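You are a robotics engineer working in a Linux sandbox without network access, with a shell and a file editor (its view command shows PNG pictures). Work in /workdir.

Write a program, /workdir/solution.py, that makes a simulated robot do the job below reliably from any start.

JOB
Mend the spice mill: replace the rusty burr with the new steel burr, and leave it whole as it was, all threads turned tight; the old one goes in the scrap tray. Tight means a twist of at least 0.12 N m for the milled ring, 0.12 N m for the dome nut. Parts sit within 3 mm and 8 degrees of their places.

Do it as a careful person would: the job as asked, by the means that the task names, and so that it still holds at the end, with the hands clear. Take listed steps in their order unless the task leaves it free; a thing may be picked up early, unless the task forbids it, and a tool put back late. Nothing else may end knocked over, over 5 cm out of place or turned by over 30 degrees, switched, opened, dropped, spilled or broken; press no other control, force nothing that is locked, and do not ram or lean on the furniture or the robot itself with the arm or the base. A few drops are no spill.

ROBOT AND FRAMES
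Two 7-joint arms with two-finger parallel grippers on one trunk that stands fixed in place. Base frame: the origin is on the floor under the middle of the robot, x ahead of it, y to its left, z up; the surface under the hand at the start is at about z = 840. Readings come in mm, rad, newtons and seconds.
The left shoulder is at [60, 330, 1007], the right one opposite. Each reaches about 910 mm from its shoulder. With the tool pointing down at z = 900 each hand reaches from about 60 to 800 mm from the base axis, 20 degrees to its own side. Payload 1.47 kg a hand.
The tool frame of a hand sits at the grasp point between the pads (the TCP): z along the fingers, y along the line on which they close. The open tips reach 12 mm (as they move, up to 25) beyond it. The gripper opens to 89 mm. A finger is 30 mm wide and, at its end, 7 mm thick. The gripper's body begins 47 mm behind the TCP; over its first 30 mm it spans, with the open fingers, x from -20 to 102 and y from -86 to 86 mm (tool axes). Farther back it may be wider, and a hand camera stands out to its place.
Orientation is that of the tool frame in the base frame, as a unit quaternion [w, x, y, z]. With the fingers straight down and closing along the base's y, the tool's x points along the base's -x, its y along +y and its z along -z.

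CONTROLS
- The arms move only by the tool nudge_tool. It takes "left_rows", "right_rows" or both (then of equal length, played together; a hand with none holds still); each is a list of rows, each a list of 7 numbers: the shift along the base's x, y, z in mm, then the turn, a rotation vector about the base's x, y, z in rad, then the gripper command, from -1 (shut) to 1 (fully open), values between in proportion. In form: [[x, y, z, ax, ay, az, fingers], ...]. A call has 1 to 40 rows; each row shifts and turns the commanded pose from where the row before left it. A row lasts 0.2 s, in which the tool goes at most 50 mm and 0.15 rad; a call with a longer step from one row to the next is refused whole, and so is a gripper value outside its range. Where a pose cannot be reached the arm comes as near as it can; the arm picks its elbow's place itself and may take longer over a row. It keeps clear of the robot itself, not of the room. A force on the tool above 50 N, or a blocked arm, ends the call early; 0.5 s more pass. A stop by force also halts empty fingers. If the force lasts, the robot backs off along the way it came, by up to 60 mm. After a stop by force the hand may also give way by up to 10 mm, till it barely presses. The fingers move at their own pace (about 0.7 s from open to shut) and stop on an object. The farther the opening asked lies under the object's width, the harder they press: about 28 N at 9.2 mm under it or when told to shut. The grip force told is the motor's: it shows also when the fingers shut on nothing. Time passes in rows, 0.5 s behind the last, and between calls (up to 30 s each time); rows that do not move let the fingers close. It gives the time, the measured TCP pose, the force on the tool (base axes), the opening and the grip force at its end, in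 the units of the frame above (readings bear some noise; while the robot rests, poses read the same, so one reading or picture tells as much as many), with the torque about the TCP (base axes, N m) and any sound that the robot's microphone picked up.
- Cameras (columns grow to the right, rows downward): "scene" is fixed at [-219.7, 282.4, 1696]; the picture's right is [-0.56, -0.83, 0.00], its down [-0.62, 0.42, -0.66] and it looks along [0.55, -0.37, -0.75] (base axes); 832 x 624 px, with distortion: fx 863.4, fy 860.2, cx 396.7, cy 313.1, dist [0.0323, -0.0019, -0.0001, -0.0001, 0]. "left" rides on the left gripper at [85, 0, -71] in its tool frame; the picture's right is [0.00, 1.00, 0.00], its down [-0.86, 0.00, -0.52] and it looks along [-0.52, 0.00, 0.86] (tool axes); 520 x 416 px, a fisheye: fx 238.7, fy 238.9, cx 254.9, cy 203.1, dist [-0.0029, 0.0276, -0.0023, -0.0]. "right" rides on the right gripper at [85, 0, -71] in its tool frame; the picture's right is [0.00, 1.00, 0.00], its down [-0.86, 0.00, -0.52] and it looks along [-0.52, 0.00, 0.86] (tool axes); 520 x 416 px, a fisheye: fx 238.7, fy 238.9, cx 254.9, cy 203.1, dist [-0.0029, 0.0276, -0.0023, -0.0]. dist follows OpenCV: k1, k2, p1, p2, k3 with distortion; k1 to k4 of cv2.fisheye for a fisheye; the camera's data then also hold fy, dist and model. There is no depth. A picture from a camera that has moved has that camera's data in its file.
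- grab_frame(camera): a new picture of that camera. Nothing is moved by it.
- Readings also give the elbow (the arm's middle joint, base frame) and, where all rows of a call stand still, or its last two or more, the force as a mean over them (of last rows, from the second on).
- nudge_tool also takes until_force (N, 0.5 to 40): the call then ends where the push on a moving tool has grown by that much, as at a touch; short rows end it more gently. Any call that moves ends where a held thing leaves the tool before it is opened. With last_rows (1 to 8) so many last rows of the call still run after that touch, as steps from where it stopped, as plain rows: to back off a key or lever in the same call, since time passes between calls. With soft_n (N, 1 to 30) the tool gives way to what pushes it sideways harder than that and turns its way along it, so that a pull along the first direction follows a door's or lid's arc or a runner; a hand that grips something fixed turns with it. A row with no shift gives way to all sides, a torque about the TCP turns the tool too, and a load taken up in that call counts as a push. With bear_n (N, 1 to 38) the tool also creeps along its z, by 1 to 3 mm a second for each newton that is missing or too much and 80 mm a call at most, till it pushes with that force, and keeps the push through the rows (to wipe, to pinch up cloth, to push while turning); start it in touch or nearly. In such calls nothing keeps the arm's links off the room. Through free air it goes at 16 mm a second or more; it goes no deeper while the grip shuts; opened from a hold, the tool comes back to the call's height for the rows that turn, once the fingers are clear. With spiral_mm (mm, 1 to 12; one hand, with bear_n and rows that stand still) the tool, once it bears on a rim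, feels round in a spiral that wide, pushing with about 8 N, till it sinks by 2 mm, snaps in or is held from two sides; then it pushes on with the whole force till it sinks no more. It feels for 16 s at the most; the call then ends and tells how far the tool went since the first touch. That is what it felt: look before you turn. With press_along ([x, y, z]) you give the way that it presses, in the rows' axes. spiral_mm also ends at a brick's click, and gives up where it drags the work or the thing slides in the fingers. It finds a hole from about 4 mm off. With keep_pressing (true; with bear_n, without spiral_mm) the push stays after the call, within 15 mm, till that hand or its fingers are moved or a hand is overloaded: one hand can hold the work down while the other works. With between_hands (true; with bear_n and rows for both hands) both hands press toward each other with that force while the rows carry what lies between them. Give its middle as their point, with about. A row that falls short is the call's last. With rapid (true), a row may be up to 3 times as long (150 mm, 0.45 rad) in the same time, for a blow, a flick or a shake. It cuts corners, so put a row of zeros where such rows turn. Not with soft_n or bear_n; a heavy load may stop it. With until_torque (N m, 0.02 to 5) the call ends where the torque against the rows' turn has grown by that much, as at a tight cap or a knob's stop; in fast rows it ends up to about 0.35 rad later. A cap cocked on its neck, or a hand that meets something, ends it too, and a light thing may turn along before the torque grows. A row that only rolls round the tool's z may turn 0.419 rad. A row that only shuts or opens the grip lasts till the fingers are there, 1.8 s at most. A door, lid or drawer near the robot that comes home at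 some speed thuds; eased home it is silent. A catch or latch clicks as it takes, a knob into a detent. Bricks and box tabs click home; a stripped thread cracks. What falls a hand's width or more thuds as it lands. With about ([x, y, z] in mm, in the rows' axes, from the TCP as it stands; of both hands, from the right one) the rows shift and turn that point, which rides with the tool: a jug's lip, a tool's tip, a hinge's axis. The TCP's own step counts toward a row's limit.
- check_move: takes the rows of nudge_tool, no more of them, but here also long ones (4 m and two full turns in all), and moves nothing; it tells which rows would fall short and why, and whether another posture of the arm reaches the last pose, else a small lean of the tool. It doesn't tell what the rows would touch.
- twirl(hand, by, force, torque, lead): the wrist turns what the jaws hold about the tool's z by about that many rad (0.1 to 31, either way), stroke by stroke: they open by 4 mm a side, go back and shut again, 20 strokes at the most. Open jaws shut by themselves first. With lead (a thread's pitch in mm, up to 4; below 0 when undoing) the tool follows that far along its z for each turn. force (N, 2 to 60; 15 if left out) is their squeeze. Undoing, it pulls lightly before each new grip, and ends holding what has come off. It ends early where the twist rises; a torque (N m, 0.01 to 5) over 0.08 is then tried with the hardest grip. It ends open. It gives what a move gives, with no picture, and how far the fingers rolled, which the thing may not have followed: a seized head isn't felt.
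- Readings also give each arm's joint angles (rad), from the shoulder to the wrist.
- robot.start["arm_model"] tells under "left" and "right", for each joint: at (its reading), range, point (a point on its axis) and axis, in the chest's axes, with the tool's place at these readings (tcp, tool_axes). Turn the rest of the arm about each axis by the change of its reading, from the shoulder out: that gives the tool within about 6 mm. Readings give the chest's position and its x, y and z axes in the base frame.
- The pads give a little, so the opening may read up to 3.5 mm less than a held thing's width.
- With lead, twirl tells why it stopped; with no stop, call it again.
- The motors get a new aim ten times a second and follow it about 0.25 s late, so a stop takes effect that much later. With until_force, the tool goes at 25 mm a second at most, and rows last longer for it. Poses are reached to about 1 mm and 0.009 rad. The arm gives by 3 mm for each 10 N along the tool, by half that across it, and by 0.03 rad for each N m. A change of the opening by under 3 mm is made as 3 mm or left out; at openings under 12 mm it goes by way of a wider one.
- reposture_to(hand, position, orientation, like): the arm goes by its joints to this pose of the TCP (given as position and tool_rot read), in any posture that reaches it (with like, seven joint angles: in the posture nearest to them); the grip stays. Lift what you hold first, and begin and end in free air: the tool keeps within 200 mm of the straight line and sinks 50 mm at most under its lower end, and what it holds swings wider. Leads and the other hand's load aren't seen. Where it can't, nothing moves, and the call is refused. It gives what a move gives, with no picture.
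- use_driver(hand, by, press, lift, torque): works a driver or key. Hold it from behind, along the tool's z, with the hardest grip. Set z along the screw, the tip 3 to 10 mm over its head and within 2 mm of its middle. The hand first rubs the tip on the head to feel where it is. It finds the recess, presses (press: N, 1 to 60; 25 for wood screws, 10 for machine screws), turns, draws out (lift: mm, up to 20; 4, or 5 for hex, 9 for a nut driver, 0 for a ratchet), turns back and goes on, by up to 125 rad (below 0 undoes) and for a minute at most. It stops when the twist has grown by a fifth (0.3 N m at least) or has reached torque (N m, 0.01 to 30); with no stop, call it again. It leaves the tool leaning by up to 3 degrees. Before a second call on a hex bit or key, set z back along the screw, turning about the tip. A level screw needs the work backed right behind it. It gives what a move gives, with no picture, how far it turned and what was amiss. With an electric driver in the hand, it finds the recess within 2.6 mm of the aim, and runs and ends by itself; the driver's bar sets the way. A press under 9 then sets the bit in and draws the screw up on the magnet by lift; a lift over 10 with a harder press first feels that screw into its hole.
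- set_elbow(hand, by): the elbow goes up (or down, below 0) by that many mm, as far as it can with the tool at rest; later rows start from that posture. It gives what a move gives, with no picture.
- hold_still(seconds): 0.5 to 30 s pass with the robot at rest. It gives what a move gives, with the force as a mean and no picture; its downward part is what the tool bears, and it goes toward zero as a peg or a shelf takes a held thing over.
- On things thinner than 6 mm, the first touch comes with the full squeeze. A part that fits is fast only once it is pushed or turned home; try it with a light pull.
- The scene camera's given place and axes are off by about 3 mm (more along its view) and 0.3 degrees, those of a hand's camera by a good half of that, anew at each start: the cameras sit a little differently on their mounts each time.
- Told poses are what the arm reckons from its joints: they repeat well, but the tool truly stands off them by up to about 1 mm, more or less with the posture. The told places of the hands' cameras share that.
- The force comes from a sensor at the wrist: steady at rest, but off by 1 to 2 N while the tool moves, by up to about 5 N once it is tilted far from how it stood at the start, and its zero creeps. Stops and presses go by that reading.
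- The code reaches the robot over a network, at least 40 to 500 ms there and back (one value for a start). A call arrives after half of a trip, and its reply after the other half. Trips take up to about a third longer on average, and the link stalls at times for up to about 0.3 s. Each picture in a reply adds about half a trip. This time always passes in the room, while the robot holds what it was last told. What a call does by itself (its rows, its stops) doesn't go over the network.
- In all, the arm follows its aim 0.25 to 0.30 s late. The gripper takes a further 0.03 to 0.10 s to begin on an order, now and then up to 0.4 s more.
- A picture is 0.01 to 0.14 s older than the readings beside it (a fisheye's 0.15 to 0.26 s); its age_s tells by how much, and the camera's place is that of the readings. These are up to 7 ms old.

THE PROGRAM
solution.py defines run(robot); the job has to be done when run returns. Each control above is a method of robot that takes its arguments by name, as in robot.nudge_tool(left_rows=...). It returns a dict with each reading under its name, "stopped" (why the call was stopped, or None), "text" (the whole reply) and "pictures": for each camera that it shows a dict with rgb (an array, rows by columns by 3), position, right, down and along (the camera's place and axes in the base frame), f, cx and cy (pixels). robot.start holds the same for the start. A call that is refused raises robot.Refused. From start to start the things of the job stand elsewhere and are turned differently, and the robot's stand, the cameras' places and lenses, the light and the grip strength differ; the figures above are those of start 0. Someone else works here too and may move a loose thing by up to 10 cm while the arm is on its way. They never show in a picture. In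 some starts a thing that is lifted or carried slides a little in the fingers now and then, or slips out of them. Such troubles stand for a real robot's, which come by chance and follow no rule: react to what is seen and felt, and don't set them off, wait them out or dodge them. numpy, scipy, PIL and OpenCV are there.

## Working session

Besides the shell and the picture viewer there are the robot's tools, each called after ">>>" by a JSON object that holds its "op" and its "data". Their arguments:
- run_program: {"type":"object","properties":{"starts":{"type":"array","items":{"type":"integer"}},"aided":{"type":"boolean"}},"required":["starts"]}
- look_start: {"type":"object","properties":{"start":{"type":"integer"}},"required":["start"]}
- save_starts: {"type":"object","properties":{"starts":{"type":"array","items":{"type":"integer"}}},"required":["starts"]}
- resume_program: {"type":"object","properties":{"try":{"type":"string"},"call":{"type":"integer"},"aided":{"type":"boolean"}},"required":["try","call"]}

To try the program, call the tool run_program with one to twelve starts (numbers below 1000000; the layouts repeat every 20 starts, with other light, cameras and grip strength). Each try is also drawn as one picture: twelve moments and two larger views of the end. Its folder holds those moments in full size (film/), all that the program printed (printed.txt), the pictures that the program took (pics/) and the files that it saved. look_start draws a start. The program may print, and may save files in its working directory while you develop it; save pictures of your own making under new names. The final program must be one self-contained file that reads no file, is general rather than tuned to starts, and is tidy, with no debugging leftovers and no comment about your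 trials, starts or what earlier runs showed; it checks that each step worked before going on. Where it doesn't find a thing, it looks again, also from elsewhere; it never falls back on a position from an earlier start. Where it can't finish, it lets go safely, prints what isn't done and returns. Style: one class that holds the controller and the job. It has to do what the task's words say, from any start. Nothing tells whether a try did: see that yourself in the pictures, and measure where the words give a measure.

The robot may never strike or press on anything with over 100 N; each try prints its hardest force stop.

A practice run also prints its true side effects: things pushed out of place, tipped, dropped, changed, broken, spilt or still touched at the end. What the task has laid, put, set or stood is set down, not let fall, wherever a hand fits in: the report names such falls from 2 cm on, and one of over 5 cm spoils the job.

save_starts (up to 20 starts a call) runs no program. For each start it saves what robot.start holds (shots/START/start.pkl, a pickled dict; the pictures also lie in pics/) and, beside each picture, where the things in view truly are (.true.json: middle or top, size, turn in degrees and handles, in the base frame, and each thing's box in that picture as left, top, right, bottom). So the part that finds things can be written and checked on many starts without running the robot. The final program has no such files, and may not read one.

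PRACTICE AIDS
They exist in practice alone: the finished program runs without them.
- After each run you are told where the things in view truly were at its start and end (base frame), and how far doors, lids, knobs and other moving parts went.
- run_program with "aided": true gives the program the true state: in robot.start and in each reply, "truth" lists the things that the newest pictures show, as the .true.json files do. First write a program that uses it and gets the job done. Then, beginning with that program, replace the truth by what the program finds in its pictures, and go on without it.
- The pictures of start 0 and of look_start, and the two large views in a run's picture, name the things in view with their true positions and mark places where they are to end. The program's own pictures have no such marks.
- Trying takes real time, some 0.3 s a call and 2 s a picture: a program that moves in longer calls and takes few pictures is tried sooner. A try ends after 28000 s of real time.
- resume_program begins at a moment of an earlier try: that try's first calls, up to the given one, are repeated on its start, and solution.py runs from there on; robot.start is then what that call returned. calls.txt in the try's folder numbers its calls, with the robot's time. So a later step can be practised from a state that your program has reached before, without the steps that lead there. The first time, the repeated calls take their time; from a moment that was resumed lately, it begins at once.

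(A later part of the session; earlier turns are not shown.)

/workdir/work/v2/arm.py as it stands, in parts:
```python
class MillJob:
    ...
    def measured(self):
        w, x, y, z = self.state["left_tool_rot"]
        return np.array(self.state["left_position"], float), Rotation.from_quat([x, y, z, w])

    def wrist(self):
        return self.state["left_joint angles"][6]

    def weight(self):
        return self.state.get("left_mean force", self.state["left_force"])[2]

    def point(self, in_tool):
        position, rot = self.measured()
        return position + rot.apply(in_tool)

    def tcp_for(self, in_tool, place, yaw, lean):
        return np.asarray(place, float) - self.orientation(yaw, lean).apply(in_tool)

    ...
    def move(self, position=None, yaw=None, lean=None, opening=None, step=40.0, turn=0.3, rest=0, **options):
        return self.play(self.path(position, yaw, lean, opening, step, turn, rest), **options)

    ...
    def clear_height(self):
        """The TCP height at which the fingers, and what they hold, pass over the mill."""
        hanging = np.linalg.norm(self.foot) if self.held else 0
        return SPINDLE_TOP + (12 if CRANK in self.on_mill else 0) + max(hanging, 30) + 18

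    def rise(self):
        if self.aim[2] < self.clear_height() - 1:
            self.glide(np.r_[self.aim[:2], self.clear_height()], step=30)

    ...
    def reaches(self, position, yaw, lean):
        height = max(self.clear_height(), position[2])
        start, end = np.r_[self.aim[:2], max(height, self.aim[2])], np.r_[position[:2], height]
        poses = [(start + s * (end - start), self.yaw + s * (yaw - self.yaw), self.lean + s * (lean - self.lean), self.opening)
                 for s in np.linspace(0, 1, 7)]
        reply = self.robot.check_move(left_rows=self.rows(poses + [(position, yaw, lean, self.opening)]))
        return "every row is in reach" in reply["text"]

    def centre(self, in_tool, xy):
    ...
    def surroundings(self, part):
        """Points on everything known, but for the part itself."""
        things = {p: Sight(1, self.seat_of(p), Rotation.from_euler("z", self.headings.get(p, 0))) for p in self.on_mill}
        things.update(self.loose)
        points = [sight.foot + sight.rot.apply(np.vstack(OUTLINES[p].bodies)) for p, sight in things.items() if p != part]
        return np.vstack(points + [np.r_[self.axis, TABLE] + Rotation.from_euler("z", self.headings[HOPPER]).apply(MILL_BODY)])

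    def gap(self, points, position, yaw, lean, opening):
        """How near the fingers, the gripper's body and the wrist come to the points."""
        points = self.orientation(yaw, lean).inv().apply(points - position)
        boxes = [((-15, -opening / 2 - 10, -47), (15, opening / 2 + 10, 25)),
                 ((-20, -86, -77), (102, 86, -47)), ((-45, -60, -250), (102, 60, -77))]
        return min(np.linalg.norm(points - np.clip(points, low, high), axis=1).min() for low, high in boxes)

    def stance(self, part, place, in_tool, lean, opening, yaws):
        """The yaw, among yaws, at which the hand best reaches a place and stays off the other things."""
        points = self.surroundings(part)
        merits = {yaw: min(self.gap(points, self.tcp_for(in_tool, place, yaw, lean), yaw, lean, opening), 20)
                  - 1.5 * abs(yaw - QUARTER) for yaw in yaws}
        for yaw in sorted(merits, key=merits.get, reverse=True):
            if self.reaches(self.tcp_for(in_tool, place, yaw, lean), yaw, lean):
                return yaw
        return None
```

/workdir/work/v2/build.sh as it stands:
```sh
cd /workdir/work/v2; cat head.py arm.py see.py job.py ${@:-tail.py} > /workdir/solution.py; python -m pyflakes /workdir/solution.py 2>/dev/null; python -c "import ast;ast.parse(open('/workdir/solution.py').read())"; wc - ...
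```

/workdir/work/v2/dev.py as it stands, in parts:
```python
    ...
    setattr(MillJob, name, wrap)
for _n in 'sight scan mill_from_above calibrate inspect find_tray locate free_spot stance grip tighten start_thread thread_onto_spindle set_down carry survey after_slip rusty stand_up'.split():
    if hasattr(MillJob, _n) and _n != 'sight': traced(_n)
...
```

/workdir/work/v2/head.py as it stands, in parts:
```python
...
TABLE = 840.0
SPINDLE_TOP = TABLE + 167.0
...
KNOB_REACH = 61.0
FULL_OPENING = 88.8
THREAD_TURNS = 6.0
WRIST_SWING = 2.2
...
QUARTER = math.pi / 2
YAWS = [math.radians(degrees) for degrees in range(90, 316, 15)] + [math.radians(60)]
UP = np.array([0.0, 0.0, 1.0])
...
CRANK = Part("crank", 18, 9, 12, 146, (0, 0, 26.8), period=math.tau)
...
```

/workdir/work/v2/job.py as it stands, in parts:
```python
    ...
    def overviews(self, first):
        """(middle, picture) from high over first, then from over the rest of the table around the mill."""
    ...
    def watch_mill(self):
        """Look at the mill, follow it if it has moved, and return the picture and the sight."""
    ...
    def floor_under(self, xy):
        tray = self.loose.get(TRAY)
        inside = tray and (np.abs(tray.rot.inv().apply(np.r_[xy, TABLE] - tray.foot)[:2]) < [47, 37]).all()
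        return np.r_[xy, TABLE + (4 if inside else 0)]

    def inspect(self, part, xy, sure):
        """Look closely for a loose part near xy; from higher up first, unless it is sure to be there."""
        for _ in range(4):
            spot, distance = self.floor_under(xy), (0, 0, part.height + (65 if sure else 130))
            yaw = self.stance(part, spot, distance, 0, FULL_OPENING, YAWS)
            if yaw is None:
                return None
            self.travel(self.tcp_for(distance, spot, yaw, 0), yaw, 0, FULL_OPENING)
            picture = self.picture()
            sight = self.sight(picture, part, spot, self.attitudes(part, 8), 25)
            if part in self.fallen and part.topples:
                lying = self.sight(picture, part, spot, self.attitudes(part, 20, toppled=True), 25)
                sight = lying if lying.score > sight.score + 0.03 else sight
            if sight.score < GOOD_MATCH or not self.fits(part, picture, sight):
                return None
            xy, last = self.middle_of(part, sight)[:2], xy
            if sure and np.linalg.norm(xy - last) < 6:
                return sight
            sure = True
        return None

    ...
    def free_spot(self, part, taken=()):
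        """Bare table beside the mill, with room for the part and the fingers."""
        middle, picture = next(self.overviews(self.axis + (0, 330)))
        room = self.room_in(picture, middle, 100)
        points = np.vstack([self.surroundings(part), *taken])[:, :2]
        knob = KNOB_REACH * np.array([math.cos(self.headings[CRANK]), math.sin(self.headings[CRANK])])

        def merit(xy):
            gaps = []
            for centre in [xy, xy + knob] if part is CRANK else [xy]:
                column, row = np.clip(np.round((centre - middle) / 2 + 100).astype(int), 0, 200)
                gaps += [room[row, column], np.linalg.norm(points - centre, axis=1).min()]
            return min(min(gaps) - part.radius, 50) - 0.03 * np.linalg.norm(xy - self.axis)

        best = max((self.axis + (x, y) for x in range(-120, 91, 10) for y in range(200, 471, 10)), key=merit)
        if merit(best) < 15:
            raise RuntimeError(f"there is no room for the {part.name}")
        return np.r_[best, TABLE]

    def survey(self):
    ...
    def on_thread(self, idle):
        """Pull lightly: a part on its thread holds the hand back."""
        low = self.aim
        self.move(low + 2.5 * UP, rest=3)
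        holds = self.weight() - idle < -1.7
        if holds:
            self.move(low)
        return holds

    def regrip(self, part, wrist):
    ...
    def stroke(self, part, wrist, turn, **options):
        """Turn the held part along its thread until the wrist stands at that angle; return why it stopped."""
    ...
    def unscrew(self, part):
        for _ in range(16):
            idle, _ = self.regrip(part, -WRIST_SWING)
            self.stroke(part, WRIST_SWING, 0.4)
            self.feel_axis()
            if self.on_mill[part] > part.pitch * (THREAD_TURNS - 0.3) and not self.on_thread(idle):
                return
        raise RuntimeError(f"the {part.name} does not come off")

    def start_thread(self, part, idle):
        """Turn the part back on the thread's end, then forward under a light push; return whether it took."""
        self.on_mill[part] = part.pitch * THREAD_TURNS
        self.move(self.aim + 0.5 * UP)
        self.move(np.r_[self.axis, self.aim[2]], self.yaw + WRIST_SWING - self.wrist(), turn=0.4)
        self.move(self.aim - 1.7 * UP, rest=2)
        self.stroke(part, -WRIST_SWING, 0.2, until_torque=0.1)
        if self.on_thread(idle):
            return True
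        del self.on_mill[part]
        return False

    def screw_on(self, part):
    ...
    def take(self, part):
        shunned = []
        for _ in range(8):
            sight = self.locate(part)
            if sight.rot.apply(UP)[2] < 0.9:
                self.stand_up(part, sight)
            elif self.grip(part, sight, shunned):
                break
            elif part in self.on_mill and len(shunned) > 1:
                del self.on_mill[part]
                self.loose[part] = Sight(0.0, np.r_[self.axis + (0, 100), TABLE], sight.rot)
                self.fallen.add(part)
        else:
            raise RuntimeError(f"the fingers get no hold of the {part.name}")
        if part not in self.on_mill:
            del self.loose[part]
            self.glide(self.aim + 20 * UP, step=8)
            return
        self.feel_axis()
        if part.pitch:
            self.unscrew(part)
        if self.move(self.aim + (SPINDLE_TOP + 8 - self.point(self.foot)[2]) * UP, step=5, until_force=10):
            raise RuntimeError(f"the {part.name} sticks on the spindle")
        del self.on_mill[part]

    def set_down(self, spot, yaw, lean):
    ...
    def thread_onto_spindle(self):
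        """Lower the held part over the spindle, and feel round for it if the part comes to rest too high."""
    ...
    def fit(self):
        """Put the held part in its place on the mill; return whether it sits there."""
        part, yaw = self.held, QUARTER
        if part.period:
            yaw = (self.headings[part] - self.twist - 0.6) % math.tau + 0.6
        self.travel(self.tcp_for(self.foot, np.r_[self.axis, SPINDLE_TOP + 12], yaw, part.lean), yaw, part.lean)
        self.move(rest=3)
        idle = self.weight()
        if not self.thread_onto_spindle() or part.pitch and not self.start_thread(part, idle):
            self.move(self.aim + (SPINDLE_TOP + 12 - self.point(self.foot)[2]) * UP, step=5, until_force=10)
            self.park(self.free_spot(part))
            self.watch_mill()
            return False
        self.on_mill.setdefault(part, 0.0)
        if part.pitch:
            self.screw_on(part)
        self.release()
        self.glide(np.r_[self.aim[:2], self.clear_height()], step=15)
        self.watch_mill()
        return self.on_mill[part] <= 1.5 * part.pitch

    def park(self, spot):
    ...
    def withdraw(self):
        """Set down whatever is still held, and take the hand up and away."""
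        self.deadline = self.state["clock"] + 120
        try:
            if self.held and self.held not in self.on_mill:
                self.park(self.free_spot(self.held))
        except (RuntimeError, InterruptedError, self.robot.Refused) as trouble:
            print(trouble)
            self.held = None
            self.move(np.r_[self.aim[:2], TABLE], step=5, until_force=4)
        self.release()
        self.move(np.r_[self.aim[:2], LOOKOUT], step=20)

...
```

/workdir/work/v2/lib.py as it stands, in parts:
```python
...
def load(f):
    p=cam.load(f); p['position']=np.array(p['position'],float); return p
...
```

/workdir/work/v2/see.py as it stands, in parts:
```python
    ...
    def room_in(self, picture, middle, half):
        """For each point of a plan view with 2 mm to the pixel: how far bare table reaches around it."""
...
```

```bash
cd /workdir/work/v2; cp -r ../v2 ../v2_019; python - <<'EOF'
import re
def sub(f, a, b):
    s=open(f).read(); assert s.count(a)==1, (f,a,s.count(a)); open(f,'w').write(s.replace(a,b))

sub('arm.py', "((-45, -60, -250), (102, 60, -77))", "((-66, -60, -250), (102, 60, -77))")
sub('arm.py', '''    def stance(self, part, place, in_tool, lean, opening, yaws):
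        """The yaw, among yaws, at which the hand best reaches a place and stays off the other things."""
        points = self.surroundings(part)
        merits = {yaw: min(self.gap(points, self.tcp_for(in_tool, place, yaw, lean), yaw, lean, opening), 20)
                  - 1.5 * abs(yaw - QUARTER) for yaw in yaws}
        for yaw in sorted(merits, key=merits.get, reverse=True):
            if self.reaches(self.tcp_for(in_tool, place, yaw, lean), yaw, lean):
                return yaw
        return None
''', '''    def stance(self, part, place, in_tool, lean, opening, yaws, least_gap=1):
        """The yaw, among yaws, at which the hand best reaches a place and stays off the other things."""
        points = self.surroundings(part)
        gaps = {yaw: self.gap(points, self.tcp_for(in_tool, place, yaw, lean), yaw, lean, opening) for yaw in yaws}
        for yaw in sorted(gaps, key=lambda yaw: 1.5 * abs(yaw - QUARTER) - min(gaps[yaw], 20)):
            if gaps[yaw] > least_gap and self.reaches(self.tcp_for(in_tool, place, yaw, lean), yaw, lean):
                return yaw
        return None
''')
sub('arm.py', '''        return "every row is in reach" in reply["text"]
''', '''        if "every row is in reach" in reply["text"]:
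            return True
        return self.aim[2] < self.clear_height() - 1 and (self.rise() or self.reaches(position, yaw, lean))
''')

sub('job.py', '''            spot, distance = self.floor_under(xy), (0, 0, part.height + (65 if sure else 130))
            yaw = self.stance(part, spot, distance, 0, FULL_OPENING, YAWS)
            if yaw is None:
                return None
''', '''            spot = self.floor_under(xy)
            for height in [65] * sure + [130, 200]:
                distance = (0, 0, part.height + height)
                yaw = self.stance(part, spot, distance, 0, FULL_OPENING, YAWS, least_gap=10)
                if yaw:
                    break
            else:
                return None
''')
sub('job.py', '''        middle, picture = next(self.overviews(self.axis + (0, 330)))
        room = self.room_in(picture, middle, 100)
        points = np.vstack([self.surroundings(part), *taken])[:, :2]
        knob = KNOB_REACH * np.array([math.cos(self.headings[CRANK]), math.sin(self.headings[CRANK])])

        def merit(xy):
            gaps = []
            for centre in [xy, xy + knob] if part is CRANK else [xy]:
                column, row = np.clip(np.round((centre - middle) / 2 + 100).astype(int), 0, 200)
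                gaps += [room[row, column], np.linalg.norm(points - centre, axis=1).min()]
            return min(min(gaps) - part.radius, 50) - 0.03 * np.linalg.norm(xy - self.axis)

        best = max((self.axis + (x, y) for x in range(-120, 91, 10) for y in range(200, 471, 10)), key=merit)
        if merit(best) < 15:
            raise RuntimeError(f"there is no room for the {part.name}")
        return np.r_[best, TABLE]
''', '''        points = np.vstack([self.surroundings(part), *taken])[:, :2]
        knob = KNOB_REACH * np.array([math.cos(self.headings[CRANK]), math.sin(self.headings[CRANK])])
        spots = np.array([self.axis + (x, y) for x in range(-120, 91, 10) for y in range(200, 471, 10)])
        for middle, picture in self.overviews(self.axis + (0, 330)):
            room, gaps = self.room_in(picture, middle, 100), []
            for centres in [spots, spots + knob] if part is CRANK else [spots]:
                columns, rows = np.round((centres - middle) / 2 + 100).astype(int).T
                in_view = np.abs(centres - middle).max(1) < 200
                gaps.append(room[rows.clip(0, 200), columns.clip(0, 200)] * in_view)
                gaps.append(np.linalg.norm(points - centres[:, None], axis=2).min(1))
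            merits = np.minimum(np.min(gaps, 0) - part.radius, 50) - 0.03 * np.linalg.norm(spots - self.axis, axis=1)
            if merits.max() > 15:
                return np.r_[spots[merits.argmax()], TABLE]
        raise RuntimeError(f"there is no room for the {part.name}")
''')
sub('job.py', '''        low = self.aim
        self.move(low + 2.5 * UP, rest=3)
        holds = self.weight() - idle < -1.7
        if holds:
            self.move(low)
        return holds
''', '''        low = np.r_[self.aim[:2], self.measured()[0][2]]
        self.move(low + 3 * UP, rest=3)
        holds = self.weight() - idle < -1.7
        if holds:
            self.move(low)
        return holds

    def lift_off(self):
        """Draw the held part off the spindle; return False, and lower it again, if it is held back."""
        low = self.aim
        if self.move(low + (SPINDLE_TOP + 10 - self.point(self.foot)[2]) * UP, step=5, until_force=8):
            self.move(low, step=5, until_force=12)
            return False
        self.on_mill.pop(self.held, None)
        return True
''')
sub('job.py', '''            if self.on_mill[part] > part.pitch * (THREAD_TURNS - 0.3) and not self.on_thread(idle):
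                return
''', '''            if self.on_mill[part] > part.pitch * (THREAD_TURNS - 0.3) and not self.on_thread(idle) and self.lift_off():
                return
''')
sub('job.py', '''        """Turn the part back on the thread's end, then forward under a light push; return whether it took."""
        self.on_mill[part] = part.pitch * THREAD_TURNS
        self.move(self.aim + 0.5 * UP)
        self.move(np.r_[self.axis, self.aim[2]], self.yaw + WRIST_SWING - self.wrist(), turn=0.4)
        self.move(self.aim - 1.7 * UP, rest=2)
        self.stroke(part, -WRIST_SWING, 0.2, until_torque=0.1)
        if self.on_thread(idle):
            return True
        del self.on_mill[part]
        return False
''', '''        """Turn the part on the thread's end under a light push; return whether it took."""
        self.move(self.aim - 1.2 * UP, rest=2)
        self.stroke(part, -WRIST_SWING, 0.2, until_torque=0.1)
        return self.on_thread(idle)
''')
sub('job.py', '''        if part.pitch:
            self.unscrew(part)
        if self.move(self.aim + (SPINDLE_TOP + 8 - self.point(self.foot)[2]) * UP, step=5, until_force=10):
            raise RuntimeError(f"the {part.name} sticks on the spindle")
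        del self.on_mill[part]
''', '''        if part.pitch:
            self.unscrew(part)
        elif not self.lift_off():
            raise InterruptedError(f"the {part.name} sticks on the spindle")
''')
sub('job.py', '''        self.move(rest=3)
        idle = self.weight()
        if not self.thread_onto_spindle() or part.pitch and not self.start_thread(part, idle):
            self.move(self.aim + (SPINDLE_TOP + 12 - self.point(self.foot)[2]) * UP, step=5, until_force=10)
            self.park(self.free_spot(part))
            self.watch_mill()
            return False
        self.on_mill.setdefault(part, 0.0)
        if part.pitch:
''', '''        self.move(yaw=yaw + WRIST_SWING - self.wrist() if part.pitch else yaw, rest=3)
        idle = self.weight()
        home = self.thread_onto_spindle()
        self.on_mill[part] = part.pitch * THREAD_TURNS
        if home and part.pitch:
            home = self.start_thread(part, idle)
        if not home and self.lift_off():
            self.park(self.free_spot(part))
            self.watch_mill()
            return False
        if part.pitch:
''')
sub('job.py', '''        except (RuntimeError, InterruptedError, self.robot.Refused) as trouble:
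            print(f"Stopped''', '''        except (RuntimeError, InterruptedError, self.robot.Refused) as trouble:
            print(f"Stopped''')
sub('dev.py', "after_slip rusty stand_up'", "after_slip stand_up lift_off'")
EOF
sh build.sh dev.py
```

```text
927 /workdir/solution.py
```

>>> {"op": "run_program", "data": {"starts": [12,16,17,18,22,23,24,25], "aided": true}}

```text
start 12: the program ran to its end; ended at 828 s after 463 calls; force stops 0; side effects: none; picture: runs/020_start12/film.png
truly, at the start (base frame, mm): new steel burr middle [265.0, -54.0, 854.0], turned 180.0 degrees; brass spacer middle [370.0, -80.0, 950.0], turned -90.0 degrees; mill hopper middle [370.0, -80.0, 943.0], turned -90.0 degrees; mill crank middle [370.0, -112.0, 1002.0], turned -90.0 degrees; milled ring middle [370.0, -80.0, 981.0], turned -90.0 degrees; dome nut middle [370.0, -80.0, 1007.0], turned -90.0 degrees; rusty burr middle [370.0, -80.0, 924.0], turned -90.0 degrees; scrap top [420.0, 90.0, 844.0], turned -90.0 degrees; scrap tray middle [420.0, 90.0, 851.0], turned -90.0 degrees; spice mill base middle [370.0, -80.0, 923.0], turned -90.0 degrees; spice mill leaflet middle [318.0, -377.0, 840.0], turned -89.0 degrees; walnut middle [602.0, 52.0, 857.0], turned -166.0 degrees; walnut middle [630.0, 104.0, 857.0], turned 86.0 degrees; nut bowl middle [630.0, 70.0, 859.0], turned 90.0 degrees
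truly, at the end (base frame, mm): new steel burr middle [371.0, -79.0, 924.0], turned 43.0 degrees; brass spacer middle [371.0, -79.0, 950.0], turned -90.0 degrees; mill hopper middle [370.0, -79.0, 943.0], turned -90.0 degrees; mill crank middle [369.0, -111.0, 1002.0], turned -93.0 degrees; milled ring middle [371.0, -79.0, 981.0], turned 132.0 degrees; dome nut middle [371.0, -79.0, 1007.0], turned 112.0 degrees; rusty burr middle [421.0, 90.0, 858.0], turned -89.0 degrees; scrap top [420.0, 90.0, 844.0], turned -90.0 degrees; spice mill base middle [371.0, -79.0, 923.0], turned -90.0 degrees; scrap tray middle [420.0, 90.0, 851.0], turned -90.0 degrees; walnut middle [602.0, 52.0, 857.0], turned -166.0 degrees; nut bowl middle [630.0, 70.0, 859.0], turned 90.0 degrees; walnut middle [645.0, 62.0, 859.0], turned -31.0 degrees; walnut middle [630.0, 104.0, 857.0], turned 86.0 degrees; spice mill leaflet middle [318.0, -377.0, 840.0], turned -89.0 degrees
the steel burr slipped out of the fingers; taking it again
spiral 284; spiral 397; The mill is whole again with the steel burr; the rusty burr is in the scrap tray.
END 827.5 463 gf 28.9

start 16: the program ran to its end; ended at 51 s after 50 calls; force stops 0; side effects: none; picture: runs/020_start16/film.png
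truly, at the start (base frame, mm): new steel burr middle [389.0, -198.0, 855.0], turned -144.0 degrees; brass spacer middle [370.0, -80.0, 950.0], turned -90.0 degrees; mill hopper middle [370.0, -80.0, 943.0], turned -90.0 degrees; mill crank middle [370.0, -112.0, 1002.0], turned -90.0 degrees; milled ring middle [370.0, -80.0, 981.0], turned -90.0 degrees; dome nut middle [370.0, -80.0, 1007.0], turned -90.0 degrees; rusty burr middle [370.0, -80.0, 924.0], turned -90.0 degrees; scrap top [420.0, 90.0, 844.0], turned -90.0 degrees; spice mill base middle [370.0, -80.0, 923.0], turned -90.0 degrees; scrap tray middle [420.0, 90.0, 851.0], turned -90.0 degrees; spice mill leaflet middle [320.0, -375.0, 840.0], turned -90.0 degrees; walnut middle [602.0, 52.0, 857.0], turned -166.0 degrees
truly, at the end (base frame, mm): new steel burr middle [389.0, -198.0, 855.0], turned -144.0 degrees; brass spacer middle [370.0, -80.0, 950.0], turned -90.0 degrees; mill hopper middle [370.0, -80.0, 943.0], turned -90.0 degrees; mill crank middle [370.0, -112.0, 1002.0], turned -90.0 degrees; milled ring middle [370.0, -80.0, 981.0], turned -90.0 degrees; dome nut middle [370.0, -80.0, 1007.0], turned -90.0 degrees; rusty burr middle [370.0, -80.0, 924.0], turned -90.0 degrees; scrap top [420.0, 90.0, 844.0], turned -90.0 degrees; spice mill base middle [370.0, -80.0, 923.0], turned -90.0 degrees; spice mill leaflet middle [320.0, -375.0, 840.0], turned -90.0 degrees; scrap tray middle [420.0, 90.0, 851.0], turned -90.0 degrees; walnut middle [602.0, 52.0, 857.0], turned -166.0 degrees; blue rag middle [567.0, -458.0, 841.0], its own corners [[680.0, -547.0, 841.0], [658.0, -351.0, 841.0], [461.0, -372.0, 841.0], [483.0, -568.0, 841.0]], 100% lying open; dry crust middle [746.0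, -165.0, 855.0], turned -58.0 degrees; nut bowl middle [630.0, 70.0, 859.0], turned 90.0 degrees; walnut middle [645.0, 62.0, 859.0], turned -31.0 degrees
Stopped, as there is no room for the dome nut. Not done: take off the dome nut; set the camera by the spindle; take off the crank; take off the milled ring; take off the hopper; take off the brass spacer; put the rusty burr in the scrap tray; fit the steel burr; fit the brass spacer; fit the hopper; fit the milled ring; fit the crank; fit the dome nut.
END 51.2 50 gf 0.2

start 17: the program ran to its end; ended at 816 s after 429 calls; force stops 0; side effects: none; picture: runs/020_start17/film.png
truly, at the start (base frame, mm): new steel burr middle [323.0, -187.0, 855.0], turned 69.0 degrees; brass spacer middle [370.0, -80.0, 950.0], turned -90.0 degrees; mill hopper middle [370.0, -80.0, 943.0], turned -90.0 degrees; mill crank middle [370.0, -112.0, 1002.0], turned -90.0 degrees; milled ring middle [370.0, -80.0, 981.0], turned -90.0 degrees; dome nut middle [370.0, -80.0, 1007.0], turned -90.0 degrees; rusty burr middle [370.0, -80.0, 924.0], turned -90.0 degrees; scrap top [390.0, 63.0, 844.0], turned -86.0 degrees; scrap tray middle [390.0, 63.0, 851.0], turned -86.0 degrees; spice mill base middle [370.0, -80.0, 923.0], turned -90.0 degrees; walnut middle [602.0, 52.0, 857.0], turned -166.0 degrees; spice mill leaflet middle [320.0, -375.0, 840.0], turned -90.0 degrees; walnut middle [630.0, 104.0, 857.0], turned 86.0 degrees; nut bowl middle [630.0, 70.0, 859.0], turned 90.0 degrees; walnut middle [645.0, 62.0, 859.0], turned -31.0 degrees
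truly, at the end (base frame, mm): new steel burr middle [370.0, -79.0, 924.0], turned -66.0 degrees; brass spacer middle [369.0, -80.0, 950.0], turned -90.0 degrees; mill hopper middle [370.0, -80.0, 943.0], turned -89.0 degrees; mill crank middle [370.0, -112.0, 1002.0], turned -91.0 degrees; milled ring middle [370.0, -80.0, 981.0], turned -174.0 degrees; dome nut middle [370.0, -80.0, 1007.0], turned -179.0 degrees; rusty burr middle [389.0, 63.0, 858.0], turned -90.0 degrees; scrap top [390.0, 63.0, 844.0], turned -86.0 degrees; spice mill base middle [370.0, -80.0, 923.0], turned -90.0 degrees; scrap tray middle [390.0, 63.0, 851.0], turned -86.0 degrees; walnut middle [602.0, 52.0, 857.0], turned -166.0 degrees; nut bowl middle [630.0, 70.0, 859.0], turned 90.0 degrees; walnut middle [645.0, 62.0, 859.0], turned -31.0 degrees; spice mill leaflet middle [320.0, -375.0, 840.0], turned -90.0 degrees; walnut middle [630.0, 104.0, 857.0], turned 86.0 degrees
spiral 366; The mill is whole again with the steel burr; the rusty burr is in the scrap tray.
END 815.8 429 gf 28.7

start 18: the program ran to its end; ended at 758 s after 424 calls; force stops 0; side effects: none; picture: runs/020_start18/film.png
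truly, at the start (base frame, mm): new steel burr middle [347.0, 45.0, 854.0], turned 140.0 degrees; brass spacer middle [470.0, 20.0, 950.0], turned -90.0 degrees; mill hopper middle [470.0, 20.0, 943.0], turned -90.0 degrees; mill crank middle [470.0, -13.0, 1002.0], turned -90.0 degrees; milled ring middle [470.0, 20.0, 981.0], turned -90.0 degrees; dome nut middle [470.0, 20.0, 1007.0], turned -90.0 degrees; rusty burr middle [470.0, 20.0, 924.0], turned -90.0 degrees; scrap top [446.0, 238.0, 844.0], turned 4.0 degrees; scrap tray middle [446.0, 238.0, 851.0], turned 4.0 degrees; spice mill base middle [470.0, 20.0, 923.0], turned -90.0 degrees; spice mill leaflet middle [420.0, -275.0, 840.0], turned -90.0 degrees
truly, at the end (base frame, mm): new steel burr middle [470.0, 20.0, 924.0], turned 125.0 degrees; brass spacer middle [470.0, 21.0, 950.0], turned -90.0 degrees; mill hopper middle [470.0, 20.0, 943.0], turned -90.0 degrees; mill crank middle [469.0, -12.0, 1002.0], turned -92.0 degrees; milled ring middle [470.0, 20.0, 981.0], turned 165.0 degrees; dome nut middle [470.0, 20.0, 1007.0], turned 161.0 degrees; rusty burr middle [445.0, 239.0, 858.0], turned -90.0 degrees; scrap top [446.0, 238.0, 844.0], turned 4.0 degrees; spice mill base middle [470.0, 20.0, 923.0], turned -90.0 degrees; scrap tray middle [446.0, 238.0, 851.0], turned 4.0 degrees; walnut middle [702.0, 152.0, 857.0], turned -166.0 degrees; nut bowl middle [730.0, 170.0, 859.0], turned 90.0 degrees; walnut middle [745.0, 161.0, 859.0], turned -31.0 degrees; spice mill leaflet middle [420.0, -275.0, 840.0], turned -90.0 degrees; walnut middle [730.0, 203.0, 857.0], turned 86.0 degrees
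The mill is whole again with the steel burr; the rusty burr is in the scrap tray.
END 758.0 424 gf 22.6

start 22: the program ran to its end; ended at 856 s after 480 calls; force stops 0; side effects: none; picture: runs/020_start22/film.png
truly, at the start (base frame, mm): new steel burr middle [226.0, -33.0, 854.0], turned -95.0 degrees; brass spacer middle [370.0, -80.0, 950.0], turned -90.0 degrees; mill hopper middle [370.0, -80.0, 943.0], turned -90.0 degrees; mill crank middle [370.0, -112.0, 1002.0], turned -90.0 degrees; milled ring middle [370.0, -80.0, 981.0], turned -90.0 degrees; dome nut middle [370.0, -80.0, 1007.0], turned -90.0 degrees; rusty burr middle [370.0, -80.0, 924.0], turned -90.0 degrees; scrap top [278.0, 96.0, 844.0], turned 148.0 degrees; spice mill base middle [370.0, -80.0, 923.0], turned -90.0 degrees; scrap tray middle [278.0, 96.0, 851.0], turned 148.0 degrees; walnut middle [602.0, 52.0, 857.0], turned -166.0 degrees; walnut middle [630.0, 104.0, 857.0], turned 86.0 degrees; nut bowl middle [630.0, 70.0, 859.0], turned 90.0 degrees; walnut middle [645.0, 62.0, 859.0], turned -31.0 degrees; spice mill leaflet middle [320.0, -375.0, 840.0], turned -90.0 degrees
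truly, at the end (base frame, mm): new steel burr middle [370.0, -80.0, 924.0], turned -156.0 degrees; brass spacer middle [370.0, -80.0, 950.0], turned -90.0 degrees; mill hopper middle [370.0, -79.0, 943.0], turned -90.0 degrees; mill crank middle [369.0, -112.0, 1002.0], turned -91.0 degrees; milled ring middle [370.0, -80.0, 981.0], turned 147.0 degrees; dome nut middle [370.0, -80.0, 1007.0], turned 148.0 degrees; rusty burr middle [279.0, 94.0, 858.0], turned -90.0 degrees; scrap top [278.0, 96.0, 844.0], turned 148.0 degrees; spice mill base middle [370.0, -80.0, 923.0], turned -90.0 degrees; scrap tray middle [278.0, 96.0, 851.0], turned 148.0 degrees; walnut middle [602.0, 52.0, 857.0], turned -166.0 degrees; nut bowl middle [630.0, 70.0, 859.0], turned 90.0 degrees; walnut middle [645.0, 62.0, 859.0], turned -31.0 degrees; spice mill leaflet middle [320.0, -375.0, 840.0], turned -90.0 degrees; walnut middle [630.0, 104.0, 857.0], turned 86.0 degrees
the milled ring slipped out of the fingers; taking it again
spiral 410; The mill is whole again with the steel burr; the rusty burr is in the scrap tray.
END 856.1 480 gf 23.8

start 23: the program ran to its end; ended at 846 s after 450 calls; force stops 0; side effects: none; picture: runs/020_start23/film.png
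truly, at the start (base frame, mm): new steel burr middle [339.0, 124.0, 854.0], turned -87.0 degrees; brass spacer middle [420.0, 20.0, 950.0], turned -90.0 degrees; mill hopper middle [420.0, 20.0, 943.0], turned -90.0 degrees; mill crank middle [420.0, -13.0, 1002.0], turned -90.0 degrees; milled ring middle [420.0, 20.0, 981.0], turned -90.0 degrees; dome nut middle [420.0, 20.0, 1007.0], turned -90.0 degrees; rusty burr middle [420.0, 20.0, 924.0], turned -90.0 degrees; scrap top [470.0, 190.0, 844.0], turned -90.0 degrees; spice mill base middle [420.0, 20.0, 923.0], turned -90.0 degrees; spice mill leaflet middle [370.0, -275.0, 840.0], turned -90.0 degrees; scrap tray middle [470.0, 190.0, 851.0], turned -90.0 degrees
truly, at the end (base frame, mm): new steel burr middle [420.0, 20.0, 924.0], turned -78.0 degrees; brass spacer middle [420.0, 20.0, 950.0], turned -90.0 degrees; mill hopper middle [419.0, 20.0, 943.0], turned -90.0 degrees; mill crank middle [419.0, -12.0, 1002.0], turned -91.0 degrees; milled ring middle [420.0, 20.0, 981.0], turned -172.0 degrees; dome nut middle [420.0, 20.0, 1007.0], turned -172.0 degrees; rusty burr middle [471.0, 189.0, 858.0], turned -86.0 degrees; scrap top [470.0, 190.0, 844.0], turned -90.0 degrees; spice mill base middle [420.0, 20.0, 923.0], turned -90.0 degrees; scrap tray middle [470.0, 190.0, 851.0], turned -90.0 degrees; walnut middle [652.0, 152.0, 857.0], turned -166.0 degrees; nut bowl middle [680.0, 170.0, 859.0], turned 90.0 degrees; walnut middle [695.0, 161.0, 859.0], turned -31.0 degrees; spice mill leaflet middle [370.0, -275.0, 840.0], turned -90.0 degrees; walnut middle [680.0, 203.0, 857.0], turned 86.0 degrees
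spiral 309; The mill is whole again with the steel burr; the rusty burr is in the scrap tray.
END 845.5 450 gf 28.6

start 24: the program ran to its end; ended at 866 s after 471 calls; force stops 0; side effects: none; picture: runs/020_start24/film.png
truly, at the start (base frame, mm): new steel burr middle [252.0, 53.0, 854.0], turned 156.0 degrees; brass spacer middle [370.0, -80.0, 950.0], turned -90.0 degrees; mill hopper middle [370.0, -80.0, 943.0], turned -90.0 degrees; mill crank middle [370.0, -113.0, 1002.0], turned -90.0 degrees; milled ring middle [370.0, -80.0, 981.0], turned -90.0 degrees; dome nut middle [370.0, -80.0, 1007.0], turned -90.0 degrees; rusty burr middle [370.0, -80.0, 924.0], turned -90.0 degrees; scrap top [391.0, 91.0, 844.0], turned -107.0 degrees; spice mill base middle [370.0, -80.0, 923.0], turned -90.0 degrees; scrap tray middle [391.0, 91.0, 851.0], turned -107.0 degrees; spice mill leaflet middle [320.0, -375.0, 840.0], turned -90.0 degrees
truly, at the end (base frame, mm): new steel burr middle [371.0, -79.0, 924.0], turned 155.0 degrees; brass spacer middle [370.0, -79.0, 950.0], turned -95.0 degrees; mill hopper middle [370.0, -79.0, 943.0], turned -90.0 degrees; mill crank middle [369.0, -111.0, 1002.0], turned -93.0 degrees; milled ring middle [371.0, -79.0, 981.0], turned -19.0 degrees; dome nut middle [371.0, -79.0, 1007.0], turned -23.0 degrees; rusty burr middle [392.0, 92.0, 858.0], turned -87.0 degrees; scrap top [391.0, 91.0, 844.0], turned -107.0 degrees; spice mill base middle [371.0, -79.0, 923.0], turned -90.0 degrees; scrap tray middle [391.0, 91.0, 851.0], turned -107.0 degrees; walnut middle [602.0, 52.0, 857.0], turned -166.0 degrees; nut bowl middle [630.0, 70.0, 859.0], turned 90.0 degrees; walnut middle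 [645.0, 61.0, 859.0], turned -31.0 degrees; spice mill leaflet middle [320.0, -375.0, 840.0], turned -90.0 degrees; walnut middle [630.0, 103.0, 857.0], turned 86.0 degrees
spiral 303; the dome nut slipped out of the fingers; taking it again
The mill is whole again with the steel burr; the rusty burr is in the scrap tray.
END 865.6 471 gf 26.7

start 25: the program ran to its end; ended at 803 s after 434 calls; force stops 0; side effects: none; picture: runs/020_start25/film.png
truly, at the start (base frame, mm): new steel burr middle [303.0, 122.0, 854.0], turned -179.0 degrees; brass spacer middle [370.0, -80.0, 950.0], turned -90.0 degrees; mill hopper middle [370.0, -80.0, 943.0], turned -90.0 degrees; mill crank middle [370.0, -113.0, 1002.0], turned -90.0 degrees; milled ring middle [370.0, -80.0, 981.0], turned -90.0 degrees; dome nut middle [370.0, -80.0, 1007.0], turned -90.0 degrees; rusty burr middle [370.0, -80.0, 924.0], turned -90.0 degrees; scrap top [420.0, 90.0, 844.0], turned -90.0 degrees; spice mill base middle [370.0, -80.0, 923.0], turned -90.0 degrees; scrap tray middle [420.0, 90.0, 851.0], turned -90.0 degrees; walnut middle [602.0, 52.0, 857.0], turned -166.0 degrees; spice mill leaflet middle [313.0, -372.0, 840.0], turned -89.0 degrees; walnut middle [630.0, 103.0, 857.0], turned 86.0 degrees; nut bowl middle [630.0, 70.0, 859.0], turned 90.0 degrees; walnut middle [645.0, 61.0, 859.0], turned -31.0 degrees; orange half middle [600.0, 335.0, 871.0], turned 90.0 degrees
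truly, at the end (base frame, mm): new steel burr middle [370.0, -80.0, 924.0], turned -176.0 degrees; brass spacer middle [371.0, -80.0, 950.0], turned -90.0 degrees; mill hopper middle [370.0, -80.0, 943.0], turned -90.0 degrees; mill crank middle [370.0, -112.0, 1002.0], turned -90.0 degrees; milled ring middle [370.0, -80.0, 981.0], turned -98.0 degrees; dome nut middle [370.0, -80.0, 1007.0], turned -168.0 degrees; rusty burr middle [421.0, 90.0, 858.0], turned -90.0 degrees; scrap top [420.0, 90.0, 844.0], turned -90.0 degrees; spice mill base middle [370.0, -80.0, 923.0], turned -90.0 degrees; scrap tray middle [420.0, 90.0, 851.0], turned -90.0 degrees; walnut middle [602.0, 52.0, 857.0], turned -166.0 degrees; nut bowl middle [630.0, 70.0, 859.0], turned 90.0 degrees; walnut middle [645.0, 61.0, 859.0], turned -31.0 degrees; spice mill leaflet middle [313.0, -372.0, 840.0], turned -89.0 degrees; walnut middle [630.0, 103.0, 857.0], turned 86.0 degrees
The mill is whole again with the steel burr; the rusty burr is in the scrap tray.
END 802.5 434 gf 28.5
```

```bash
cd /workdir/runs; cut -c1-200 020_start16/log.txt | sed -n 28,48p; for s in 12 22 24; do echo == $s; grep -n -B3 -A12 "after_slip ->" 020_start$s/log.txt | grep -E "##|held thing" | cut -c1-200 | head -12; done
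```

```text
25 38.3 PIC 5 inspect<find<survey
   ## stance steel burr [ 390.1 -197.2  840. ] [0 0 94] -> None axis [370.6 -79.6] TRUE [389, -198] y-144 t0 z841 
   ## stance steel burr [ 390.1 -197.2  840. ] [0 0 159] -> 1.57 axis [370.6 -79.6] TRUE [389, -198] y-144 t0 z841 
27 40.6 inspect<find p 390.9 -198.1 998.2 F -0.1 -0.3 -0.1 tz 0.0 w 88.8 q 1.07 -0.59 
28 40.6 PIC 6 inspect<find<survey
   ## inspect steel burr [ 390.1 -197.1] False -> S(0.65 [ 389.9 -197.2  840. ] h0.0 t0) axis [370.6 -79.6] TRUE [389, -198] y-144 t0 z841 
   ## survey -> None axis [370.6 -79.6] TRUE [370, -80] y-90 t0 z840 
29 CHECK reaches<overviews<free_spot left hand would fall short: row 1 (row 1: the arm is stretched; short by 29.0 mm and 0.0 rad; another posture of the arm reaches the last pose)
30 43.0 rise<reaches p 391.4 -197.8 1065.8 F 0.0 0.0 0.0 tz 0.0 w 88.8 q 1.06 -0.58 
31 CHECK reaches<reaches<overviews left hand would fall short: row 1 (row 1: the arm is stretched; short by 29.0 mm and 0.0 rad; another posture of the arm reaches the last pose)
32 CHECK reaches<overviews<free_spot left hand would fall short: row 1 (row 1: the arm is stretched; short by 29.0 mm and 0.0 rad; another posture of the arm reaches the last pose)
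33 CHECK reaches<overviews<free_spot left hand would fall short: row 1, 2, 3 (row 1: the arm is stretched; short by 29.0 mm and 0.0 rad; another posture of the arm reaches the last pose)
34 CHECK reaches<overviews<free_spot left hand would fall short: row 1, 2, 3 (row 1: the arm is stretched; short by 29.0 mm and 0.0 rad; another posture of the arm reaches the last pose)
35 CHECK reaches<overviews<free_spot left hand would fall short: row 1 (row 1: the arm is stretched; short by 29.0 mm and 0.0 rad; another posture of the arm reaches the last pose)
36 CHECK reaches<overviews<free_spot left hand would fall short: row 1 (row 1: the arm is stretched; short by 29.0 mm and 0.0 rad; another posture of the arm reaches the last pose)
37 CHECK reaches<overviews<free_spot left hand would fall short: row 1, 2 (row 1: the arm is stretched; short by 29.0 mm and 0.0 rad; another posture of the arm reaches the last pose)
38 CHECK reaches<overviews<free_spot left hand would fall short: row 1, 2 (row 1: the arm is stretched; short by 29.0 mm and 0.0 rad; another posture of the arm reaches the last pose)
39 CHECK reaches<overviews<free_spot left hand would fall short: row 1 (row 1: the arm is stretched; short by 29.0 mm and 0.0 rad; another posture of the arm reaches the last pose)
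40 CHECK reaches<overviews<free_spot left hand would fall short: row 1 (row 1: the arm is stretched; short by 29.0 mm and 0.0 rad; another posture of the arm reaches the last pose)
41 CHECK reaches<overviews<free_spot left hand would fall short: row 1 (row 1: the arm is stretched; short by 29.0 mm and 0.0 rad; another posture of the arm reaches the last pose)
42 CHECK reaches<overviews<free_spot left hand would fall short: row 1 (row 1: the arm is stretched; short by 29.0 mm and 0.0 rad; another posture of the arm reaches the last pose)
== 12
286-237 403.4 rise<travel p 258.5 -51.6 998.7 F -0.3 0.2 -0.3 tz 0.0 w 0.0 q 1.51 1.42 stopped in row 4: the held thing left the tool
289:   ## after_slip -> None axis [370.4 -79.8] TRUE [370, -80] y-90 t0 z840 
290-   ## stance steel burr [264.6 -53.2 840. ] [0 0 159] -> 1.57 axis [370.4 -79.8] TRUE [254, -81] y103 t0 z840 
295-   ## stance steel burr [254.4 -80.8 840. ] [0 0 94] -> None axis [370.4 -79.8] TRUE [254, -81] y103 t0 z840 
296-   ## stance steel burr [254.4 -80.8 840. ] [0 0 159] -> 1.57 axis [370.4 -79.8] TRUE [254, -81] y103 t0 z840 
== 22
180-   ## set_down RAISED InterruptedError('the milled ring slipped out of the fingers')
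183:   ## after_slip -> None axis [369.7 -79.7] TRUE [370, -80] y-90 t0 z840 
184-   ## stance milled ring [430.6  91.  840. ] [0 0 140] -> 1.57 axis [369.7 -79.7] TRUE [419, 46] y-8 t0 z840 
189-   ## inspect milled ring [430.6  91. ] False -> None axis [369.7 -79.7] TRUE [419, 46] y-8 t0 z840 
193-   ## scan pic milled ring [430.6  91.  840. ] -> [S(0.77 [420.4  46.2 840. ] h0.0 t0) S(0.47 [ 258.1 -109.6  840. ] h0.0 t0) S(0.43 [604.6  50.4 840. ] h0.0 t0) S(0.32 [566.4 293.9 840. ] h0.0 t0
194-   ## stance milled ring [420.4  46.2 840. ] [0 0 140] -> 1.57 axis [369.7 -79.7] TRUE [419, 46] y-8 t0 z840 
== 24
478-399 717.9 take<carry p 270.0 139.9 886.7 F -0.9 -0.2 -0.2 tz -0.01 w 0.0 q 2.67 -1.66 stopped in row 3: the held thing left the tool
481:   ## after_slip -> None axis [370.3 -79.4] TRUE [371, -79] y-90 t0 z840 
482-   ## stance dome nut [270.  139.7 840. ] [0 0 149] -> 1.57 axis [370.3 -79.4] TRUE [272, 139] y146 t0 z840 
486-   ## stance dome nut [272.6 140.5 840. ] [0 0 84] -> 1.57 axis [370.3 -79.4] TRUE [272, 139] y146 t0 z840 
490-   ## inspect dome nut [270.  139.7] False -> S(0.79 [272.3 140.1 840. ] h0.0 t0) axis [370.3 -79.4] TRUE [272, 139] y146 t0 z840 
491-   ## locate dome nut -> S(0.79 [272.3 140.1 840. ] h0.0 t0) axis [370.3 -79.4] TRUE [272, 139] y146 t0 z840 
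492-   ## stance dome nut [272.3 140.1 840. ] [0 0 27.00] -> 1.57 axis [370.3 -79.4] TRUE [272, 139] y146 t0 z840 
```

```bash
cd /workdir/work; cat data.py | head -30; python - <<'EOF'
import json,glob
for s in range(20):
    T={}
    for f in glob.glob(f'/workdir/shots/{s}/**/*.true.json',recursive=True):
        d=json.load(open(f))
        for t in (d if isinstance(d,list) else d.get('things',d.get('truth',[]))):
            T[t['name']]=t
    g=lambda n:[int(v) for v in T[n]['centre'][:2]] if n in T else None
    m=g('spice mill base'); b=g('new steel burr'); t=g('scrap tray')
    print(s,m,'burr',b,b and [b[0]-m[0],b[1]-m[1]],'tray',t,t and [t[0]-m[0],t[1]-m[1]])
EOF
```

```text
import glob, json, math, numpy as np, cam
def run_pics(d):
    """pictures of a run with truth: list of (tag, picture, truth)"""
    meta = json.load(open(d + '/pics_truth.json'))
    fs = sorted(f for f in glob.glob(d + '/pics/*.png') if not f.split('/')[-1].startswith('000_'))
    fs.sort(key=lambda f: int(f.split('/')[-1].split('_')[0]))
    assert len(fs) == len(meta), (d, len(fs), len(meta))
    return [(m['tag'], f, m['T']) for m, f in zip(meta, fs)]
def place(T, name):
    c, yaw, tilt, fz = T[name]; c = np.array(c[:2], float)
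    if name == 'mill crank': a = math.radians(yaw); c -= 32.5 * np.array([math.cos(a), math.sin(a)])
    return np.r_[c, fz[0]], math.radians(yaw)
0 [370, -30] burr [228, 27] [-142, 57] tray [279, 125] [-91, 155]
1 [370, -180] burr [313, -75] [-57, 105] tray [326, 55] [-44, 235]
2 [370, -80] burr [226, -33] [-144, 47] tray [278, 96] [-92, 176]
3 [420, 20] burr [338, 125] [-82, 105] tray [470, 190] [50, 170]
4 [370, -80] burr [252, 54] [-118, 134] tray [391, 91] [21, 171]
5 [370, -80] burr [303, 122] [-67, 202] tray [420, 90] [50, 170]
6 [370, -30] burr [240, 48] [-130, 78] tray [346, 125] [-24, 155]
7 [370, -30] burr [252, 162] [-118, 192] tray [368, 115] [-2, 145]
8 [470, 20] burr [521, 126] [51, 106] tray [442, 227] [-28, 207]
9 [420, -130] burr [306, 70] [-114, 200] tray [470, 40] [50, 170]
10 [420, -80] burr [331, 52] [-89, 132] tray [470, 90] [50, 170]
11 [370, -80] burr [310, 32] [-60, 112] tray [420, 90] [50, 170]
12 [370, -80] burr [265, -54] [-105, 26] tray [420, 90] [50, 170]
13 [370, -30] burr [291, 219] [-79, 249] tray [420, 140] [50, 170]
14 [370, -180] burr [282, 71] [-88, 251] tray [420, -10] [50, 170]
15 [370, -130] burr [315, 139] [-55, 269] tray [420, 40] [50, 170]
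16 [370, -80] burr [389, -198] [19, -118] tray [420, 90] [50, 170]
17 [370, -80] burr [323, -187] [-47, -107] tray [390, 63] [20, 143]
18 [470, 20] burr [347, 45] [-123, 25] tray [446, 238] [-24, 218]
19 [370, -180] burr [316, -61] [-54, 119] tray [420, -10] [50, 170]
```

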